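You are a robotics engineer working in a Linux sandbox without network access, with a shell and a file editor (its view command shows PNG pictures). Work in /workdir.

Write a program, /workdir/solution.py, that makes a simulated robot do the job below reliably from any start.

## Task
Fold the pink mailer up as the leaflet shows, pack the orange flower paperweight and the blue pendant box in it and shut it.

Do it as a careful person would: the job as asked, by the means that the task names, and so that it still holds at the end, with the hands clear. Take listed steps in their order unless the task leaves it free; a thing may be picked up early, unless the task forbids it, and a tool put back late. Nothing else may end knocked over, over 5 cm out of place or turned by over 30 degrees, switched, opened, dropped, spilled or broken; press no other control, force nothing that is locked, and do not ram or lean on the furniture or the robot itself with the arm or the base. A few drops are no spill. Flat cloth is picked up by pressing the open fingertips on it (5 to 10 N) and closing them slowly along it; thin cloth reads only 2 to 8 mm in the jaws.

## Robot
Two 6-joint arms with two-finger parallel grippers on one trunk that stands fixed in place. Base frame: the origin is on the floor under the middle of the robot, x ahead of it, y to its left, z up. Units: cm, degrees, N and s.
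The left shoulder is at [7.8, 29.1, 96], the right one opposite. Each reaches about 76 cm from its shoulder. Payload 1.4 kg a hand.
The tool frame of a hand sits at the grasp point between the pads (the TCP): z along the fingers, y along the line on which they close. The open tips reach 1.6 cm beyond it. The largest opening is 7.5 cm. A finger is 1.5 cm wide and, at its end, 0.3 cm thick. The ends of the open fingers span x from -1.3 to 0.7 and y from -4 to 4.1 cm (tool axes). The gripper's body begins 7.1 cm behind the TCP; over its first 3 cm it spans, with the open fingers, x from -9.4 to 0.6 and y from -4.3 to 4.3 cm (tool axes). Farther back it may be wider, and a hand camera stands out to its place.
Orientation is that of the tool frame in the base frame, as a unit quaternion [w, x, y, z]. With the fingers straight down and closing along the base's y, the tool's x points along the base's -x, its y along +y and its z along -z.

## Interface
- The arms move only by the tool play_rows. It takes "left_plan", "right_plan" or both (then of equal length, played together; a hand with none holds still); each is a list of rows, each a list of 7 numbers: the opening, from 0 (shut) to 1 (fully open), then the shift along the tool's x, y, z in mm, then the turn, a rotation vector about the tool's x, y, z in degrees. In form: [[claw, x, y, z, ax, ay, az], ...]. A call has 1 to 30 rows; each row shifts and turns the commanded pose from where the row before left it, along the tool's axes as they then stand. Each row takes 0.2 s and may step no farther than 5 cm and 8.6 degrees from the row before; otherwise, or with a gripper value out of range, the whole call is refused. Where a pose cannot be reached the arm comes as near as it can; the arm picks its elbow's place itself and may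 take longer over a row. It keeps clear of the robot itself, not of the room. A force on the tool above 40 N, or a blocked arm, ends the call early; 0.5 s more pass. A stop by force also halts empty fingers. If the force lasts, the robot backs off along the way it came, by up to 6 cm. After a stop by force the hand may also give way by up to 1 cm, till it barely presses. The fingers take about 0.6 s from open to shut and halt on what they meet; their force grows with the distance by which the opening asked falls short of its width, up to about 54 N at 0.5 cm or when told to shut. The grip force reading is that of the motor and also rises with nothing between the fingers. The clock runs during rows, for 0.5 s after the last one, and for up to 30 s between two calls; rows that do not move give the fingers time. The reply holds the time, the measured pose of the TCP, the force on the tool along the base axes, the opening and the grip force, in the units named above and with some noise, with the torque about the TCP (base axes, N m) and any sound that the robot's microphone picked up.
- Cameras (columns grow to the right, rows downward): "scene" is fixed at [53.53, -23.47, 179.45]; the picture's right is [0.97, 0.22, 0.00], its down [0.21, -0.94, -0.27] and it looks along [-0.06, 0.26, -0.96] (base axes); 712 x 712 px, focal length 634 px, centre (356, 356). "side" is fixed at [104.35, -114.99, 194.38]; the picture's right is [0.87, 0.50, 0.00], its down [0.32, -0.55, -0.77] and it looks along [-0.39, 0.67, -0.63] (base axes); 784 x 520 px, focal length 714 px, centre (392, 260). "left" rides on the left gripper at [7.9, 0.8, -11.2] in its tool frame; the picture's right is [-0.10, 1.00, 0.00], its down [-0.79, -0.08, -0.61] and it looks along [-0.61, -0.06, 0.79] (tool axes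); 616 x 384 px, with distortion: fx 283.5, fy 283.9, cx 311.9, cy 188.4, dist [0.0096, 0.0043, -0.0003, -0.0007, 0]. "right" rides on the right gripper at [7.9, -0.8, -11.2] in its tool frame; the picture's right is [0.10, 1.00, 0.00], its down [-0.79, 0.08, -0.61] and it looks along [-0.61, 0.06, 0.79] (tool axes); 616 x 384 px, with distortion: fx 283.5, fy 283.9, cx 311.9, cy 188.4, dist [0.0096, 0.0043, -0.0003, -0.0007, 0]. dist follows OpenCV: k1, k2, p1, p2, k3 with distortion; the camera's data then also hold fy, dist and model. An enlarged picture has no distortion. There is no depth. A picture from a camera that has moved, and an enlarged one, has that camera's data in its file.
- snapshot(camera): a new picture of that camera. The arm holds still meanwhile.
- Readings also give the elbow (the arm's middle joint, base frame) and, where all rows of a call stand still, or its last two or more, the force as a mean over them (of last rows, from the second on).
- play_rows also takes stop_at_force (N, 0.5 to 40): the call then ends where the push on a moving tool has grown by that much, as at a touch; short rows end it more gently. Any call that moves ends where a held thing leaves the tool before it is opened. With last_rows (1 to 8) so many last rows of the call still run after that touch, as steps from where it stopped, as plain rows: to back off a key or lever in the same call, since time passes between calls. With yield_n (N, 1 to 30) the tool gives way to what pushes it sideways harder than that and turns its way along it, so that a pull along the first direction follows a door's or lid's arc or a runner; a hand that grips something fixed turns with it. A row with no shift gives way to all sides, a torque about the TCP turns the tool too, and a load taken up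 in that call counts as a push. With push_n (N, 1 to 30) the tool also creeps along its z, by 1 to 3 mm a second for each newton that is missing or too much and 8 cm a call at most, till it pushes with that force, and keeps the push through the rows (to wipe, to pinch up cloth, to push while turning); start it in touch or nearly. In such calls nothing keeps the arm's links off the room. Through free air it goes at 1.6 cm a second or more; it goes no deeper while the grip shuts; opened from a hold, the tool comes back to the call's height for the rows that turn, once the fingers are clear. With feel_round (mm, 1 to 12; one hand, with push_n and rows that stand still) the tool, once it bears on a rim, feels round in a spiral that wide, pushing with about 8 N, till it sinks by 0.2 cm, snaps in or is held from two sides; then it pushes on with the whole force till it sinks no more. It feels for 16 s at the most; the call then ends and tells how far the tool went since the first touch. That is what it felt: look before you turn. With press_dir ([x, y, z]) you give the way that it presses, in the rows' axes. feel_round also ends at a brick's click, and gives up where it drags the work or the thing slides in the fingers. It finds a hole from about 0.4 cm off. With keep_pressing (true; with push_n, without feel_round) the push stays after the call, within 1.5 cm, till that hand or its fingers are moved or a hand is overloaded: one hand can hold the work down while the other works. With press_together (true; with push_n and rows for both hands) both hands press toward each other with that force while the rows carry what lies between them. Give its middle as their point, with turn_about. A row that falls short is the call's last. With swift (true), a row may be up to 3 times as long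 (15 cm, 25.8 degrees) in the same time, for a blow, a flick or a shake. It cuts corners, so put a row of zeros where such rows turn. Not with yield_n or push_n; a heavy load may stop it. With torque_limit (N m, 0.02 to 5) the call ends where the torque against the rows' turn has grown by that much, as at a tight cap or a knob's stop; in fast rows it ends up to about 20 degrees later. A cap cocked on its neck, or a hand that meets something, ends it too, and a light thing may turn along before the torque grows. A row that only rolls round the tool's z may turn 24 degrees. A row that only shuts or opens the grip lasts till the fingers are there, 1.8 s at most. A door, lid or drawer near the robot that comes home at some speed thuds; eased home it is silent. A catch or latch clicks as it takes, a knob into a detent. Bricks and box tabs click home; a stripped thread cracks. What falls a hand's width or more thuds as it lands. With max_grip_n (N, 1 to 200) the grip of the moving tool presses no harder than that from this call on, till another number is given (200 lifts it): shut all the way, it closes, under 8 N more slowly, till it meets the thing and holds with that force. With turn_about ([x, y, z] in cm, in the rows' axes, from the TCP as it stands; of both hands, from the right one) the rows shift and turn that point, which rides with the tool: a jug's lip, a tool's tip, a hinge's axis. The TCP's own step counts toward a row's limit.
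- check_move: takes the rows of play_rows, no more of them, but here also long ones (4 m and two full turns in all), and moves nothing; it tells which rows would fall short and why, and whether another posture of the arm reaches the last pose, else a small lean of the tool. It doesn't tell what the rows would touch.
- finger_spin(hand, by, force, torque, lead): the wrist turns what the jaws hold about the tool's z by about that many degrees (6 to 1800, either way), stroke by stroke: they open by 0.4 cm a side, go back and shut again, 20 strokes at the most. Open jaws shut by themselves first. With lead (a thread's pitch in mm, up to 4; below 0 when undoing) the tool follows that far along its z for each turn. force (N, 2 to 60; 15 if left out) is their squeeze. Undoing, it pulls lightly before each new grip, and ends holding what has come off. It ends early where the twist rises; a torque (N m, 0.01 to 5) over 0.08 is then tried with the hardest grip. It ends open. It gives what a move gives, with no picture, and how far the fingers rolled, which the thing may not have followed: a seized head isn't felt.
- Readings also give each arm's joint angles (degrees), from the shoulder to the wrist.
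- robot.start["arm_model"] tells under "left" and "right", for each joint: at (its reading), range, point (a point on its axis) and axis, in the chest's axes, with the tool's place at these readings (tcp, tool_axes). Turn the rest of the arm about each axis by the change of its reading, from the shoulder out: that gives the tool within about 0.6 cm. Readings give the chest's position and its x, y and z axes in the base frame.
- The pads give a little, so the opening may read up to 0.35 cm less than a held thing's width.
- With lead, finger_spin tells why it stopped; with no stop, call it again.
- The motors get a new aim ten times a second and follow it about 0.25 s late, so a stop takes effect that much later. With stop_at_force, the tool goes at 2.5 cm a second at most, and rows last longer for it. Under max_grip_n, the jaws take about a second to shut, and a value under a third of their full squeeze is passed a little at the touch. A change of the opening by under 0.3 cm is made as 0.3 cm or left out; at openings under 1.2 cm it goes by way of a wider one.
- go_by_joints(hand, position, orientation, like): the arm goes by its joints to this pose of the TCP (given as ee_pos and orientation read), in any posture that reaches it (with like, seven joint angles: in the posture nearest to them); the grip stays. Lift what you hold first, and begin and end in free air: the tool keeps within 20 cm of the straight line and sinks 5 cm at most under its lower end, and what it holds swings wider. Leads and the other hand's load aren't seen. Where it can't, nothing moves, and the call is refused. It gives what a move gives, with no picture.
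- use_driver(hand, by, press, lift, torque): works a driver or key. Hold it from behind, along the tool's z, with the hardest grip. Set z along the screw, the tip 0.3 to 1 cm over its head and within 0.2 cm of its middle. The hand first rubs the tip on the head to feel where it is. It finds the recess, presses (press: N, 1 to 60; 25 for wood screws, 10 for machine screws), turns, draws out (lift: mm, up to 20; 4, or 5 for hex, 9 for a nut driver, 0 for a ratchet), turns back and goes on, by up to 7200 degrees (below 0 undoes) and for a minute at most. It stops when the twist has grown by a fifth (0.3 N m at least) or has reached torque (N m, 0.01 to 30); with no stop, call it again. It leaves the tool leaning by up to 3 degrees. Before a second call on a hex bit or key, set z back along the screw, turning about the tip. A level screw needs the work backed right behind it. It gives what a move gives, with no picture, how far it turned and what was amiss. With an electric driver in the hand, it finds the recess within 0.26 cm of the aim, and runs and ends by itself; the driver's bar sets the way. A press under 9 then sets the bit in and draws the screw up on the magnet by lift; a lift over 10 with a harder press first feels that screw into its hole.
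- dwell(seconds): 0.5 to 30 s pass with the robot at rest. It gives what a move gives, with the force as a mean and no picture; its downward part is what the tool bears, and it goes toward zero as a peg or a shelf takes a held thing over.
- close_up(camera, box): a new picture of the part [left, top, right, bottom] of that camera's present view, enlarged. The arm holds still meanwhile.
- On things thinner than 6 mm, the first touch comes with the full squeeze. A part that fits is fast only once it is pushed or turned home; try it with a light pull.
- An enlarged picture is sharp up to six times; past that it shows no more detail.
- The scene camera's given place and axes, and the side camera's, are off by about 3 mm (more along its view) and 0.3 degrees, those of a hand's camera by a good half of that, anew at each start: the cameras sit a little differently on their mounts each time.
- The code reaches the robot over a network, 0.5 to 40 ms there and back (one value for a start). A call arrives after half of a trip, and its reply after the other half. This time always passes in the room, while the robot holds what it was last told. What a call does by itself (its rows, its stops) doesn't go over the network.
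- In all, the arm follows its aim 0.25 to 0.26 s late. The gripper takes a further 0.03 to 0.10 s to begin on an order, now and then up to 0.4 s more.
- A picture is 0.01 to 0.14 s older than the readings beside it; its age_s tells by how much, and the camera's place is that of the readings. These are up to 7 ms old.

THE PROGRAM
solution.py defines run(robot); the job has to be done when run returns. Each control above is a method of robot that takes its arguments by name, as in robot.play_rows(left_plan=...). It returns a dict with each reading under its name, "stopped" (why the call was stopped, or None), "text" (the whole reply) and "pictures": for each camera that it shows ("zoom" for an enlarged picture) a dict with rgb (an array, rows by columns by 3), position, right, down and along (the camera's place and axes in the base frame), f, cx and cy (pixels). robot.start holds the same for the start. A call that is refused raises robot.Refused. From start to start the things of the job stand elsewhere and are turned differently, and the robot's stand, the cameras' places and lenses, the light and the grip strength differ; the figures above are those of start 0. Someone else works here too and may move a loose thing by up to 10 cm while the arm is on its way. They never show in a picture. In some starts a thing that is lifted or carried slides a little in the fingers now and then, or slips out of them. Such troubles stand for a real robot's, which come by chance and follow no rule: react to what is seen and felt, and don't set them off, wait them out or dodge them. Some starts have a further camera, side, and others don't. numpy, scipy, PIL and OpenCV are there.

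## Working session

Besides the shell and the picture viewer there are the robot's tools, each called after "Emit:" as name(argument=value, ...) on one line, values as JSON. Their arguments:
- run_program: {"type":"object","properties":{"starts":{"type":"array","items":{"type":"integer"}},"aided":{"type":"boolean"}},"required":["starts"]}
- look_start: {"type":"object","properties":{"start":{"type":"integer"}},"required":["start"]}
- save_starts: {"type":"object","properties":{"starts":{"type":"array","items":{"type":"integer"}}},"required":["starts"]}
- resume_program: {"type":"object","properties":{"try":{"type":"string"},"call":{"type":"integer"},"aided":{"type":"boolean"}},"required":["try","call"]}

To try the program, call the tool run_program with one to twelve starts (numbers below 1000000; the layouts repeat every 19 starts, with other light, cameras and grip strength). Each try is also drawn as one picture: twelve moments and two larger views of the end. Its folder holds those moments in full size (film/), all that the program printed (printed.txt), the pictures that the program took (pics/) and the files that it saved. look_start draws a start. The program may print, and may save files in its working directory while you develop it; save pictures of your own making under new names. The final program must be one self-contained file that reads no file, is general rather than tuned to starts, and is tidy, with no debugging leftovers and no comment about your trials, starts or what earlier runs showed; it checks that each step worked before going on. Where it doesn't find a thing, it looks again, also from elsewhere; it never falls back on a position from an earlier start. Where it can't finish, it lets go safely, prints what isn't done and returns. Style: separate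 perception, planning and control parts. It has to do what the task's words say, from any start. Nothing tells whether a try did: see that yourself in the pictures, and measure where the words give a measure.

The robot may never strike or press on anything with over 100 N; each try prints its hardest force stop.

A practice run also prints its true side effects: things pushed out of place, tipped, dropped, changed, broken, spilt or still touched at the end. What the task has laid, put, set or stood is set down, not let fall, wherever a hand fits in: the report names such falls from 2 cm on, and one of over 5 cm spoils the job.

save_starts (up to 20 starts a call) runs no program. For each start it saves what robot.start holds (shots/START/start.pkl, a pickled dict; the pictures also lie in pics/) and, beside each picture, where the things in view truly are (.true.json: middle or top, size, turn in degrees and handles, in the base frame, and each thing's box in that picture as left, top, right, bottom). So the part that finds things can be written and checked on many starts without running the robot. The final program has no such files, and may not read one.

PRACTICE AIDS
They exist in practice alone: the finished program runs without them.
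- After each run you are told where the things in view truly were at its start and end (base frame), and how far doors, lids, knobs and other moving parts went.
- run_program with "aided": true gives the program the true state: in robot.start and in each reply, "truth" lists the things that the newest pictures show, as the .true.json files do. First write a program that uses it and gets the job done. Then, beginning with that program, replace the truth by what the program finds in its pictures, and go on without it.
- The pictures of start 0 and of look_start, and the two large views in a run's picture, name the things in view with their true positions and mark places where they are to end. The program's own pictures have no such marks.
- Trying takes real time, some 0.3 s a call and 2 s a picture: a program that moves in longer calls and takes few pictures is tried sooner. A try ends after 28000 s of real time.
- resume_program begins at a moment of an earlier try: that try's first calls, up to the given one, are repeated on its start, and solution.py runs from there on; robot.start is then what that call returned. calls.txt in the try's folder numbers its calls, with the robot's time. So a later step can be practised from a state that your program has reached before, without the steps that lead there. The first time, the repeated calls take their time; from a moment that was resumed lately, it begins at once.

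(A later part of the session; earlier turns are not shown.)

```bash
cd /workdir; wc -l src/*; ls tools; ls /tmp/dry_*.txt
```

```text
   197 src/a_geom.py
   110 src/b_eyes.py
    96 src/b_model.py
   246 src/b_sight.py
   108 src/b_things.py
   240 src/c_plan.py
   202 src/d_ctrl.py
    15 src/dev1.py
    44 src/dev2.py
    55 src/dev3.py
    88 src/dev4.py
    30 src/e1.py
    23 src/e10.py
     9 src/e11.py
    20 src/e12.py
     9 src/e13.py
    27 src/e14.py
    20 src/e15.py
    10 src/e16.py
    14 src/e17.py
    10 src/e18.py
     8 src/e19.py
    25 src/e2.py
    11 src/e20.py
    11 src/e21.py
     7 src/e22.py
     9 src/e23.py
     7 src/e24.py
     5 src/e25.py
     6 src/e26.py
     4 src/e27.py
     9 src/e28.py
     4 src/e29.py
    18 src/e3.py
    22 src/e30.py
    10 src/e31.py
    28 src/e32.py
    32 src/e33.py
    39 src/e34.py
    46 src/e35.py
    44 src/e36.py
    25 src/e4.py
     7 src/e40.py
     6 src/e41.py
    10 src/e42.py
     4 src/e43.py
     4 src/e44.py
    24 src/e5.py
    16 src/e6.py
     8 src/e7.py
    26 src/e8.py
     6 src/e9.py
   191 src/e_move.py
   121 src/e_order.py
   454 src/e_steps.py
   108 src/extra1.py
   333 src/f_skills.py
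   249 src/g_job.py
    26 src/kin0.py
    46 src/lib0.py
   117 src/lib1.py
   385 src/old_e_steps_paddle.txt
   505 src/x_lab.py
  4589 total
a1.py
a2.py
a3.py
a4.py
b1.py
b2.py
b3.py
cal.py
cal2.py
cal3.py
cal4.py
cal5.py
cal6.py
dry.py
ed.py
lay.py
lib.py
log.py
maps.py
mont.py
off.py
off2.py
ov.py
regress.py
relook.py
topdown.py
why.py
/tmp/dry_0.txt
/tmp/dry_1.txt
/tmp/dry_10.txt
/tmp/dry_11.txt
/tmp/dry_12.txt
/tmp/dry_13.txt
/tmp/dry_14.txt
/tmp/dry_15.txt
/tmp/dry_16.txt
/tmp/dry_17.txt
/tmp/dry_18.txt
/tmp/dry_2.txt
/tmp/dry_3.txt
/tmp/dry_4.txt
/tmp/dry_5.txt
/tmp/dry_6.txt
/tmp/dry_7.txt
/tmp/dry_8.txt
/tmp/dry_9.txt
```

```bash
cd /workdir; python3 tools/log.py 088_start19 369 382; python3 tools/log.py 088_start24 151 164
```

```text
370 approach>travel
372 enter>trim |L -3.0,-5.6,7.5 lag -0.0,0.2,0.3 ld 0,0,0 f 0,1,3 g 3.38/0
373 shift>enter |L -3.0,-5.5,3.1 lag 0.0,0.2,0.2 ld 0,0,0 f -2,0,-3 g 3.38/0
374 enter>trim |L -3.2,-5.4,3.0 lag 0.2,0.1,0.3 ld 0,0,0 f -3,-3,2 g 3.38/0
375 shift>pinch |L -3.1,-5.3,3.2 lag 0.1,-0.0,0.1 ld 0,0,0 f -1,-3,2 g 1.58/0
376 release>let_go |L -3.1,-5.3,3.2 lag 0.1,-0.0,0.1 ld 0,0,0 f -2,-4,3 g 3.04/0
377 release>let_go |L -2.9,-5.0,7.8 lag -0.1,-0.5,0.0 ld 0,0,0 f 1,1,4 g 3.04/0
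378 rest>travel
152 approach>travel
154 enter>trim |L -2.9,-4.9,7.5 lag -0.1,0.4,0.2 ld 0,0,0 f -2,5,-1 g 3.44/0
155 shift>enter |L -2.9,-5.4,3.2 lag -0.1,0.5,0.1 ld 0,0,0 f -1,-0,-3 g 3.44/0
156 enter>trim |L -3.0,-5.1,3.1 lag 0.0,0.3,0.2 ld 0,0,0 f -2,0,3 g 3.44/0
157 shift>pinch |L -3.1,-4.7,3.4 lag 0.1,-0.2,-0.1 ld 0,0,0 f -1,-0,5 g 1.65/0
158 release>let_go |L -3.1,-4.6,3.5 lag 0.1,-0.3,-0.2 ld 0,0,0 f -2,-1,4 g 3.14/0
159 release>let_go |L -2.2,-4.0,7.8 lag 0.0,-0.5,-0.1 ld 0,0,0 f 1,1,4 g 3.14/0
160 rest>travel
```

```bash
cd /workdir; cat src/d_ctrl.py src/f_skills.py
```

```text
# ============================================================================ control


class Arm:
    """Turns aims into rows, making up for the joints' offsets, friction and give."""

    def __init__(self, hand, reading):
        self.hand, self.misreading = hand, Misreading(hand)
        self.rub = np.zeros(6)  # where each joint is in its dead band, from -1 to 1
        self.adrift = False  # whether its command is known only roughly
        self.read(reading)
        self.restart(self.gap)

    def read(self, reading):
        R = Rotation.from_quat(np.roll(reading[self.hand + "_orientation"], -1)).as_matrix()
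        self.read_pose = reading[self.hand + "_ee_pos"] + R @ TIP, R
        self.read_joints = inverse(self.hand, *self.read_pose)[0]
        self.gap = reading[self.hand + "_finger_gap"]
        self.grip = reading[self.hand + "_gripper_force"]
        self.force = np.array(reading[self.hand + "_ft_force"])

    def restart(self, gap):
        """The command has become the measured pose."""
        self.command, self.aim = self.read_pose, Pose(*self.pose, gap)

    def learn(self, misreading):
        aim = self.misreading.reading(self.aim.tip, self.aim.R)
        self.misreading, self.aim = misreading, Pose(*misreading.true_pose(aim), self.aim.gap)

    @property
    def joints(self):
        return self.read_joints - JOINT_PLAY * self.rub

    @property
    def pose(self):
        return self.misreading.true_pose(self.joints)

    @property
    def tip(self):
        return self.pose[0]

    @property
    def aim_joints(self):
        return inverse(self.hand, self.aim.tip, self.aim.R)[0]

    @property
    def at_rest(self):
        return np.abs(self.aim_joints - REST).max() < 1

    def balls(self):
        return arm_balls(self.hand, self.aim_joints, self.aim.gap)

    def rows_to_joints(self, q, gap):
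        tip, R = forward(self.hand, q)
        rows = []
        while True:
            now, axes = self.command
            shift = axes.T @ ((tip - R @ TIP) - (now - axes @ TIP))
            twist = rot_log(axes.T @ R)
            share = 1 / max(np.linalg.norm(shift) / 4.95, np.linalg.norm(twist) / 8.5, 1)
            turned = axes @ rot_exp(twist * share)
            self.command = now - axes @ TIP + axes @ shift * share + turned @ TIP, turned
            rows.append([float(x) for x in (np.clip(gap / FULL_GAP, 0, 1), *shift * share * 10, *twist * share)])
            if share == 1:
                return rows

    def take_back(self, rows):
        """Rows that were made ready haven't been played."""
        tip, R = self.command
        centre = tip - R @ TIP
        for row in rows[::-1]:
            R = R @ rot_exp(row[4:]).T
            centre = centre - R @ row[1:4] / 10
        self.command, self.aim = (centre + R @ TIP, R), Pose(*self.pose, self.aim.gap)

    def deflection(self, pose):
        """The joints' readings at a pose, and by how much its load bends the joints."""
        q = self.misreading.reading(pose.tip, pose.R)
        return q, give(self.hand, q, pose.load)

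    def compliance(self):
        """The fingertips' give, in cm for a newton."""
        J = np.degrees(jacobian(self.hand, self.aim_joints)[:3])
        return J @ (J / JOINT_STIFFNESS).T / 100

    def rows_to(self, pose):
        (q, bend), (q_before, bend_before) = self.deflection(pose), self.deflection(self.aim)
        self.rub = np.clip(self.rub + (q - q_before + 0.3 * (bend - bend_before)) / 0.12, -1, 1)
        self.aim = pose
        return self.rows_to_joints(q + (JOINT_FRICTION + JOINT_PLAY) * self.rub + bend, pose.gap)

    def rows_along(self, poses, step=3.0, swing=6.0):
        rows = []
        for pose in poses:
            a = self.aim
            twist = rot_log(a.R.T @ pose.R)
            count = max(np.linalg.norm(pose.tip - a.tip) / step, np.linalg.norm(twist) / swing, np.linalg.norm((pose.load - a.load)[:3]) / 4, 1)
            for t in np.linspace(0, 1, int(np.ceil(count - 1e-6)) + 1)[1:]:
                rows += self.rows_to(a.toward(pose, t))
        return rows

    def rows_through(self, postures, gap):
        rows = []
        for q in postures:
            start = self.aim_joints
            tips, R = forward(self.hand, np.linspace(start, q, 9))
            travel = np.linalg.norm(np.diff(tips, axis=0), axis=1).max() / 4.2
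            swing = np.linalg.norm(rot_log(transpose(R[:-1]) @ R[1:]), axis=1).max() / 7.6
            for between in np.linspace(start, q, int(8 * max(travel, swing)) + 2)[1:]:
                rows += self.rows_to(Pose(*forward(self.hand, between), gap))
        return rows

    def rows_to_trim(self):
        """A nudge that takes each joint the last bit through its friction."""
        error = self.misreading.reading(self.aim.tip, self.aim.R) - self.joints
        command, way = inverse(self.hand, *self.command)[0], np.sign(error)
        held = np.maximum((command - self.read_joints) * way, 0.7 * JOINT_FRICTION)
        off = np.abs(error) > [0.08, 0.1, 0.1, 0.2, 0.2, 0.5]
        self.rub = np.where(off, way, self.rub)
        return self.rows_to_joints(np.where(off, self.read_joints + error + way * held, command), self.aim.gap)


class Body:
    """Both arms, and the calls that move them."""

    def __init__(self, robot):
        self.robot, self.heard = robot, ""
        self.arms = {hand: Arm(hand, robot.start) for hand in SIDE}

    def note(self, reading):
        self.heard += "".join(line for line in reading["text"].splitlines() if line.startswith("heard"))
        for arm in self.arms.values():
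            if arm.hand + "_ee_pos" in reading:
                arm.read(reading)
        return reading

    def play(self, plans, **options):
        """Plays rows; tells whether they ran to their end, or were stopped because something left the jaws."""
        count = max(map(len, plans.values()))
        plans = {hand: rows + [[rows[-1][0], 0, 0, 0, 0, 0, 0]] * (count - len(rows)) for hand, rows in plans.items()}
        for first in range(0, count, 30):
            try:
                reply = self.note(self.robot.play_rows(**{hand + "_plan": rows[first:first + 30] for hand, rows in plans.items()}, **options))
            except self.robot.Refused as refusal:
                for hand, rows in plans.items():
                    self.arms[hand].take_back(rows[first:])
                raise Stuck(str(refusal))
            if reply["stopped"]:
                for arm in self.arms.values():
                    arm.restart(arm.aim.gap)
                    arm.adrift = True
                if "left the tool" in reply["text"]:
                    return False
                raise Stuck("an arm was stopped by what it met")
            if short := dict(re.findall(r"(left|right) hand out of reach\D*(\d+)", reply["text"])):
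                for hand, rows in plans.items():
                    self.arms[hand].take_back(rows[first + min(map(int, short.values())) - (hand in short):])
                    self.arms[hand].adrift |= hand in short
                raise Stuck("an arm fell short")
        return True

    def send_afresh(self, hand):
        """Sends an arm in free air to its aim outright, when it isn't known just where rows have left its command."""
        arm = self.arms[hand]
        tip, R = forward(hand, arm.misreading.reading(arm.aim.tip, arm.aim.R))
        self.note(self.robot.go_by_joints(hand=hand, position=list(tip - R @ TIP), orientation=list(np.roll(Rotation.from_matrix(R).as_quat(), 1))))
        arm.command, arm.adrift = (tip, R), False

    def move(self, hand, poses, step=3.0, swing=6.0, **options):
        return self.play({hand: self.arms[hand].rows_along(poses, step, swing)}, **options)

    def trim(self, hand, tolerance=0.12, tries=2):
        arm = self.arms[hand]
        for _ in range(tries):
            if np.linalg.norm(arm.tip - arm.aim.tip) > tolerance:
                self.play({hand: arm.rows_to_trim()})

    def move_both(self, routes, step):
        """Leads both hands through their poses, in step with each other."""
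        plans = {hand: [] for hand in routes}
        for poses in zip(*routes.values()):
            legs = {hand: (self.arms[hand].aim, pose) for hand, pose in zip(routes, poses)}
            count = max(max(np.linalg.norm(b.tip - a.tip) / step, np.linalg.norm(rot_log(a.R.T @ b.R)) / 5, np.linalg.norm(b.load - a.load) / 3) for a, b in legs.values())
            for share in np.linspace(0, 1, int(count) + 2)[1:]:
                for hand, (a, b) in legs.items():
                    plans[hand] += self.arms[hand].rows_to(a.toward(b, share))
        return self.play(plans)

    def travel(self, scene, hand, pose, cargo=None):
        """Takes a hand through free air to a pose; the jaws change their opening where there is most room for that."""
        arm = self.arms[hand]
        goal = inverse(hand, pose.tip, pose.R)[0]
        gap = arm.aim.gap if np.abs(goal - REST).max() < 1 else pose.gap
        width = arm.gap if cargo is not None else gap if arm.at_rest else max(gap, arm.gap)
        way = plan_transit(scene, hand, arm.aim_joints, goal, width, self.arms[OTHER[hand]].balls(), cargo)
        if not self.play({hand: arm.rows_through(way, gap) + arm.rows_to(pose) + arm.rows_to(pose)}):
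            raise Stuck(f"something left the {hand} hand on its way")

    def wait(self, seconds):
        self.note(self.robot.dwell(seconds=seconds))


# ============================================================================ control: skills

EMPTY = 0.1  # what shut jaws read with nothing between them
BACK_OFF = -4.5 * Z  # in the hand's axes


class Hands(Body):
    """Carries out plans."""

    def __init__(self, robot):
        super().__init__(robot)
        self.eyes = Eyes(robot, self.arms)
        self.helper, self.held, self.pinching, self.way_back = None, None, False, BACK_OFF
        self.failures = 0  # of the step in hand
        self.locked = set()  # the sides whose tabs have clicked home

    def approach(self, scene, hand, pose):
        """Brings a hand near the mailer, and makes sure that this hasn't been moved meanwhile."""
        self.travel(scene, hand, pose)
        if self.failures < 3 and not self.helper and not self.eyes.in_place(scene.mailer):
            raise Moved("the mailer isn't where it was")

    def rest(self, scene):
        """Takes both arms out of the way, the upper one first."""
        for hand in sorted(SIDE, key=lambda hand: -self.arms[hand].tip[2]) * 3:
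            arm = self.arms[hand]
            try:
                if not arm.at_rest:
                    self.travel(scene, hand, Pose(*forward(hand, REST), FULL_GAP))
                if arm.adrift:
                    self.send_afresh(hand)
            except (Stuck, self.robot.Refused):
                with suppress(Stuck):
                    self.move(hand, [arm.aim.but(3 * Z - 3 * arm.aim.R[:, 2], load=NO_LOAD)], step=1.5)

    def release(self, scene):
        """Frees both hands from whatever they hold or press on, the helping one last."""
        for hand in sorted(SIDE, key=lambda hand: hand == self.helper):
            arm = self.arms[hand]
            if scene.distance(arm.tip) < 5:
                with suppress(Stuck):
                    self.let_go(hand, min(max(arm.gap + 1.5, 3), FULL_GAP))
        self.helper = None

    def enter(self, hand, poses, step=1.0):
        """Leads a hand exactly through poses at which it should meet nothing yet."""
        arm = self.arms[hand]
        self.trim(hand, 0.3, 1)
        self.move(hand, [*poses, poses[-1]], step)
        if np.linalg.norm(arm.tip - arm.aim.tip) > 1.8:
            raise Stuck(f"the {hand} hand met something on its way in")
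        self.trim(hand, 0.3, 1)

    def pinch(self, hand, pose, force, thickness=CARD):
        """Shuts the jaws on card, and makes sure that they have it."""
        self.move(hand, [pose.but(gap=0)] * 4, max_grip_n=force)
        if not EMPTY < self.arms[hand].gap < thickness + 0.5:
            raise Stuck(f"the {hand} hand missed the card")

    def take_hold(self, scene, plan):
        hand, hold, poses = OTHER[plan.hand], plan.hold, plan.hold_poses
        self.approach(scene, hand, poses[0])
        self.helper, self.way_back = hand, (poses[0].tip - poses[1].tip) @ poses[1].R
        self.enter(hand, poses[1:2], 1.2)
        gap = 0 if hold.pinch else poses[1].gap
        if hold.pinch:
            self.pinch(hand, poses[1], hold.pinch, hold.thickness)
        turning = [pose.but(gap=0) for pose in poses[2:5] if pose.load.any()]
        self.move(hand, [poses[1].but(gap=gap, load=-hold.press * Z), *turning], step=0.6, swing=3)
        self.held, self.pinching = self.arms[hand].aim, bool(hold.pinch)

    def let_go(self, hand, gap=PINCH_GAP, way=BACK_OFF):
        """Unloads a hand, opens it if it is shut on something, and draws it back."""
        arm = self.arms[hand]
        pose = arm.aim.but(load=NO_LOAD)
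        if hand == self.helper:
            self.helper, way = None, self.way_back
        if arm.gap > EMPTY and pose.gap < arm.gap - 0.1:
            self.move(hand, [pose] + [pose.but(gap=gap)] * 3, max_grip_n=200)
            pose = pose.but(gap=gap)
        self.move(hand, [pose, pose.but(pose.R @ way)], step=1.5)

    def work(self, hand, poses, step=1.0, swing=4.0, share=1.0, **options):
        """Moves the working hand while the helping one takes up its sideways push."""
        if not self.helper:
            return self.move(hand, poses, step, swing, **options)
        arm, helper, held = self.arms[hand], self.arms[self.helper], self.held
        for attempt in (poses, poses[-1:]):
            rows, helper_rows = [], []
            for pose in attempt:
                part = arm.rows_along([pose], step, swing)
                push = -share * pose.load[:3] * [1, 1, 0]
                twist = np.cross(pose.tip - held.tip, push) * self.pinching
                loads = np.linspace(helper.aim.load, np.r_[push[:2], held.load[2], twist], len(part) + 1)[1:]
                rows += part
                helper_rows += [row for load in loads for row in helper.rows_to(held.but(load=load))]
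            if self.play({hand: rows, self.helper: helper_rows}, **options):
                return True
        return False

    def steer(self, hand, poses, most, tolerance=0.3, tries=2, step=1.0):
        """Leads the fingertips through poses, pushing harder, up to a limit, where they lag behind."""
        arm, extra = self.arms[hand], np.zeros(3)
        for pose in poses:
            for _ in range(tries + 2 * (pose is poses[-1])):
                load = pose.load[:3] + extra
                load *= min(1, most / max(np.linalg.norm(load), 1e-6))
                self.work(hand, [pose.but(load=load)], step)
                lag = pose.tip - arm.tip
                extra = load - pose.load[:3] + 0.7 * np.linalg.solve(arm.compliance() + 0.08 * np.eye(3), lag)
                if np.linalg.norm(lag) < tolerance:
                    break

    def push_along(self, hand, poses, ways, force, lead=5):
        """Pushes the fingertips along a path, aiming just ahead of them, and harder where they stall."""
        arm, path = self.arms[hand], finely([pose.but(load=way) for pose, way in zip(poses, ways)], 0.25)
        tips, last = np.array([pose.tip for pose in path]), len(path) - 1
        at, push, aside, stalls = 0, force, np.zeros(3), 0
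        while at < last - 1 and stalls < 6:
            aim = min(at + lead, last)
            way = unit(path[at].load[:3])
            self.work(hand, [path[aim].but(load=push * way + aside)], step=1.3, swing=6)
            now = at + np.linalg.norm(tips[at:aim + 8] - arm.tip, axis=1).argmin()
            off, tangent = tips[now] - arm.tip, unit(tips[min(now + 2, last)] - tips[max(now - 2, 0)])
            aside = 0.7 * aside + 0.5 * np.linalg.solve(arm.compliance() + 0.08 * np.eye(3), off - tangent * (off @ tangent))
            aside /= max(np.linalg.norm(aside) / 2.5, 1)
            push = np.clip(push + 2.2 * (0.8 - min((now - at) / (aim - at), 1.3)), 0, 2 * force + 7)
            stalls = 0 if now > at + 1 else stalls + 1
            at = now
        return at >= last - 3

    def lift_edge(self, scene, plan):
        hand, low = plan.hand, plan.poses[1]
        down = -STRADDLE_PRESS * Z

        def rolled(angle, share=1.0):
            T = turn(plan.along, angle)
            tip = plan.foot + T @ (low.tip - plan.foot)
            return Pose(tip, T @ low.R, 0, np.r_[down, share * np.cross(plan.foot - tip, down)])

        self.approach(scene, hand, plan.poses[0])
        self.move(hand, [low.but(0.4 * Z), low.but(0.4 * Z)], step=1)
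        self.trim(hand)
        self.move(hand, [low.but(load=-4 * Z), low.but(load=down)], step=1)
        self.move(hand, [low.but(gap=0, load=down)] * 3, max_grip_n=(19, 16, 23)[self.failures % 3])
        self.move(hand, [rolled(0, share) for share in (0.3, 0.6, 0.8, 1)] + [rolled(angle) for angle in np.arange(2.5, plan.roll + 2.6, 2.5)])
        self.wait(3)
        last = self.arms[hand].aim.but(gap=FULL_GAP)
        self.move(hand, [last] * 3, max_grip_n=200)
        self.move(hand, [last.but(load=NO_LOAD), plan.poses[-1].but(gap=FULL_GAP)], step=1.5)

    def sweep(self, scene, plan):
        """Folds a panel well past its place and holds it there, so that it springs back to its place."""
        hand, entry = plan.hand, len(plan.poses) - len(plan.angles)
        self.take_hold(scene, plan)
        self.travel(scene, hand, plan.poses[0])
        self.trim(hand, 0.3, 1)
        self.move(hand, plan.poses[1:entry], step=0.9)
        self.trim(hand, 0.25, 1)
        self.push_along(hand, plan.poses[entry - 1:], plan.ways[:1] + plan.ways, plan.force)
        self.wait(10)
        clear = np.abs(plan.angles - (SPRING_BACK * plan.angles[-1] - 22)).argmin()
        back = plan.poses[entry + clear:-1][::-1]
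        self.work(hand, [*back, back[-1].but(-0.5 * plan.ways[clear] - 5 * back[-1].R[:, 2])], step=1.5)
        self.let_go(self.helper)

    def turn_pinched(self, hand, poses, grip, swing):
        """Pinches card at the first pose, turns it through the others, holds it there, and lets go of it on the way back."""
        self.pinch(hand, poses[0], grip)
        turning = [pose.but(gap=0) for pose in poses[1:]]
        self.work(hand, turning, step=0.6, swing=swing)
        self.wait(10)
        self.work(hand, turning[-2:-4:-1], step=0.6, swing=swing)
        self.let_go(hand, poses[0].gap)

    def turn_by_ear(self, scene, plan):
        self.take_hold(scene, plan)
        for mailer, poses in plan.strokes:
            self.travel(scene.having(mailer), plan.hand, poses[0])
            self.enter(plan.hand, poses[1:3], 0.9)
            self.turn_pinched(plan.hand, poses[2:], 28, 3)
        self.let_go(self.helper)

    def turn_flap(self, scene, plan):
        self.take_hold(scene, plan)
        self.travel(scene, plan.hand, plan.poses[0])
        self.enter(plan.hand, plan.poses[1:2], 1.2)
        self.turn_pinched(plan.hand, plan.poses[1:], 35, 4)
        self.let_go(self.helper)

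    def squeeze_flap(self, scene, plan):
        hand, poses = plan.hand, plan.poses
        if plan.hold:
            self.take_hold(scene, plan)
        self.approach(scene, hand, poses[0])
        self.trim(hand)
        self.work(hand, poses[1:plan.shut], step=0.5, max_grip_n=20)
        self.work(hand, [poses[plan.shut]] * 3 + poses[plan.shut:plan.held + 1], step=0.6, swing=3, max_grip_n=25)
        self.wait(10)
        self.work(hand, [pose for pose in poses[plan.held + 1:] for _ in range(2)], max_grip_n=200)
        if plan.hold:
            self.let_go(self.helper)

    def shut_lid(self, scene, plan):
        hand, poses = plan.hand, plan.poses
        self.approach(scene, hand, poses[0])
        self.trim(hand)
        self.heard = ""
        for pose in poses[1:-1]:
            self.move(hand, [pose], step=0.4, swing=3)
        for force in (10, 18):
            self.move(hand, [poses[-2].but(load=-force * Z)] * 2)
        self.wait(10)
        self.move(hand, [poses[-2].but(load=NO_LOAD), poses[-1]])

    def crease_top(self, scene, plan):
        hand, poses = plan.hand, plan.creasing
        inward = -scene.mailer.way(outward(hand), 0)
        self.travel(scene, hand, poses[0])
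        self.trim(hand, 0.3, 1)
        self.move(hand, poses[1:3], step=1)
        self.steer(hand, poses[3:-1], 5)
        presses = [poses[-2].but(load=side * inward - down * Z) for down, side in ((6, 3), (12, 6), (18, 9), (24, 10), (28, 8))]
        self.work(hand, [pose for press in presses for pose in (press, press)] + [poses[-1].but(load=3 * inward - 26 * Z)], share=0.7)
        self.wait(10)
        last = poses[-1]
        self.work(hand, [last, last.but(2 * Z), last.but(3 * Z - 4 * last.R[:, 2])])

    def roll_in(self, scene, plan):
        """Rolls a creased side flap in and rocks the jaws on it; tells whether its tab clicked home."""
        hand, arm = plan.hand, self.arms[plan.hand]
        self.travel(scene, hand, plan.rolling[0])
        self.trim(hand)
        self.steer(hand, plan.rolling[1:], 6, step=0.6)
        self.heard = ""
        level, tilted = plan.rocking
        for grip in (12, 15, 19):
            self.work(hand, [tilted.but(gap=arm.gap + 0.6)] * 2, swing=3, max_grip_n=200)
            self.work(hand, [tilted] * 3, max_grip_n=grip)
            for _ in range(2):  # one stroke lifts the tab over the base, the other sinks it into its slot
                self.work(hand, [level.but((arm.tip - level.tip) * Z + 0.2 * Z, load=level.load + np.r_[3 * Z, 0, 0, 0])] * 2, swing=2)
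                self.work(hand, [tilted.but(load=tilted.load - np.r_[1.5 * Z, 0, 0, 0])] * 2, swing=2)
                if "click" in self.heard:
                    break
            if "click" in self.heard:
                break
        self.work(hand, [level.but(load=NO_LOAD)], swing=2)
        self.let_go(hand)
        return "click" in self.heard

    def fold_side(self, scene, plan):
        self.take_hold(scene, plan)
        standing = scene.mailer.folded({BACK: PROPPED + 2})
        if plan.creasing:
            self.crease_top(scene.having(standing), plan)
            standing = standing.folded(dict(zip(side_flap(plan.hand), CREASED)))
        if self.roll_in(scene.having(standing), plan):
            self.locked.add(plan.hand)
        self.let_go(self.helper)

    def shift(self, scene, plan):
        hand, poses = plan.hand, plan.poses
        self.approach(scene, hand, poses[0])
        self.enter(hand, poses[1:2], 1.5)
        self.pinch(hand, poses[1], 20)
        self.move(hand, [pose.but(gap=0) for pose in poses[2:]], step=1.5, swing=4)
        self.let_go(hand, way=(poses[0].tip - poses[1].tip) @ poses[1].R)

    def pull_out(self, scene, plan):
        hand, (above, *sliding) = plan.hand, plan.poses
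        pull = np.r_[TABLE_FRICTION * 2 * DRAG_PRESS * unit(sliding[-1].tip - sliding[0].tip), 0, 0, 0]
        self.take_hold(scene, plan)
        self.travel(scene, hand, above)
        self.move(hand, [sliding[0].but(load=NO_LOAD), sliding[0]] + [pose.but(load=pose.load + pull) for pose in sliding + sliding[-1:]], step=0.5)
        self.let_go(hand)
        self.let_go(self.helper)

    def drag(self, scene, plan, press=DRAG_PRESS):
        routes = {"left": plan.poses, "right": plan.hold_poses}
        self.travel(scene, "left", routes["left"][0])
        self.approach(scene, "right", routes["right"][0])

        def pressed(poses):
            sliding = [b.but(load=press * (TABLE_FRICTION * unit(b.tip - a.tip) - Z)) for a, b in zip(poses[1:], poses[2:])]
            return [poses[1], poses[1].but(load=-press * Z), *sliding, sliding[-1], poses[-1], poses[-1].but(3 * Z)]

        self.move_both({hand: pressed(poses) for hand, poses in routes.items()}, step=0.8)

    def take_item(self, scene, plan, spot):
        """Grips an item, after looking on the way down whether it is still in its place; gives the hand's pose."""
        hand, item, arm = plan.hand, plan.item, self.arms[plan.hand]
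        above, take = plan.poses[:2]
        self.travel(scene, hand, above)
        for lower in (take.but(2.8 * Z), None):
            seen = spot(self.eyes.view(hand), item.name) or spot(self.eyes.view("scene"), item.name)
            off = np.inf if seen is None else np.linalg.norm(seen.foot - item.foot)
            if self.failures < 5 and (seen or lower) and (off > 1.5 or item.name == BOX and abs(wrap(seen.yaw - item.yaw, 180)) > 12):
                raise Moved(f"the {item.name} isn't where it was")
            if off < 1.5:
                take = plan.poses[1].but(take.R[:, 1] * ((seen.foot - item.foot) @ take.R[:, 1]))
            self.move(hand, [take.but(2.8 * Z) if lower else take] * 2, step=1.5 if lower else 0.8)
            self.trim(hand, 0.15 if lower else 0.2, 1 + bool(lower))
        if arm.tip[2] < take.tip[2] + 0.7:
            self.move(hand, [take.but(gap=0)] * 6, max_grip_n=14)
        if arm.aim.gap or abs(arm.gap - plan.width) > 0.9:
            self.move(hand, [take] * 3 + [above], step=1.5, max_grip_n=200)
            raise Stuck(f"the jaws missed the {item.name}")
        return take

    def carry(self, scene, plan, spot):
        """Takes an item and sets it down: in its new place, or back in the old one if the way there is barred."""
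        hand, arm = plan.hand, self.arms[plan.hand]
        above, _, over, put = plan.poses
        take = self.take_item(scene, plan, spot)
        holds = lambda: abs(arm.gap - plan.width) < 0.9
        for high, low in ((over, put), (above, take)):
            with suppress(Stuck):
                self.move(hand, [arm.aim.but(max(above.tip[2] - arm.aim.tip[2], 0) * Z, gap=0)], step=1.5)
                if holds():
                    self.travel(plan.others, hand, high.but(gap=0), plan.cargo)
                    self.trim(hand, 0.2, 1)
                if holds():
                    return self.set_down(hand, low)
        raise Stuck(f"the {plan.item.name} " + ("can't be set down" if holds() else "slipped out"))

    def set_down(self, hand, pose):
        arm = self.arms[hand]
        self.move(hand, [pose.but(gap=0), pose.but(gap=0, load=-2 * Z)], step=0.8)
        free = pose.but(gap=min(arm.gap + 1.1, FULL_GAP))
        self.move(hand, [free] * 3, max_grip_n=200)
        self.move(hand, [free.but((TABLE + CARRYING + 0.5 - pose.tip[2]) * Z)], step=1.2)
```

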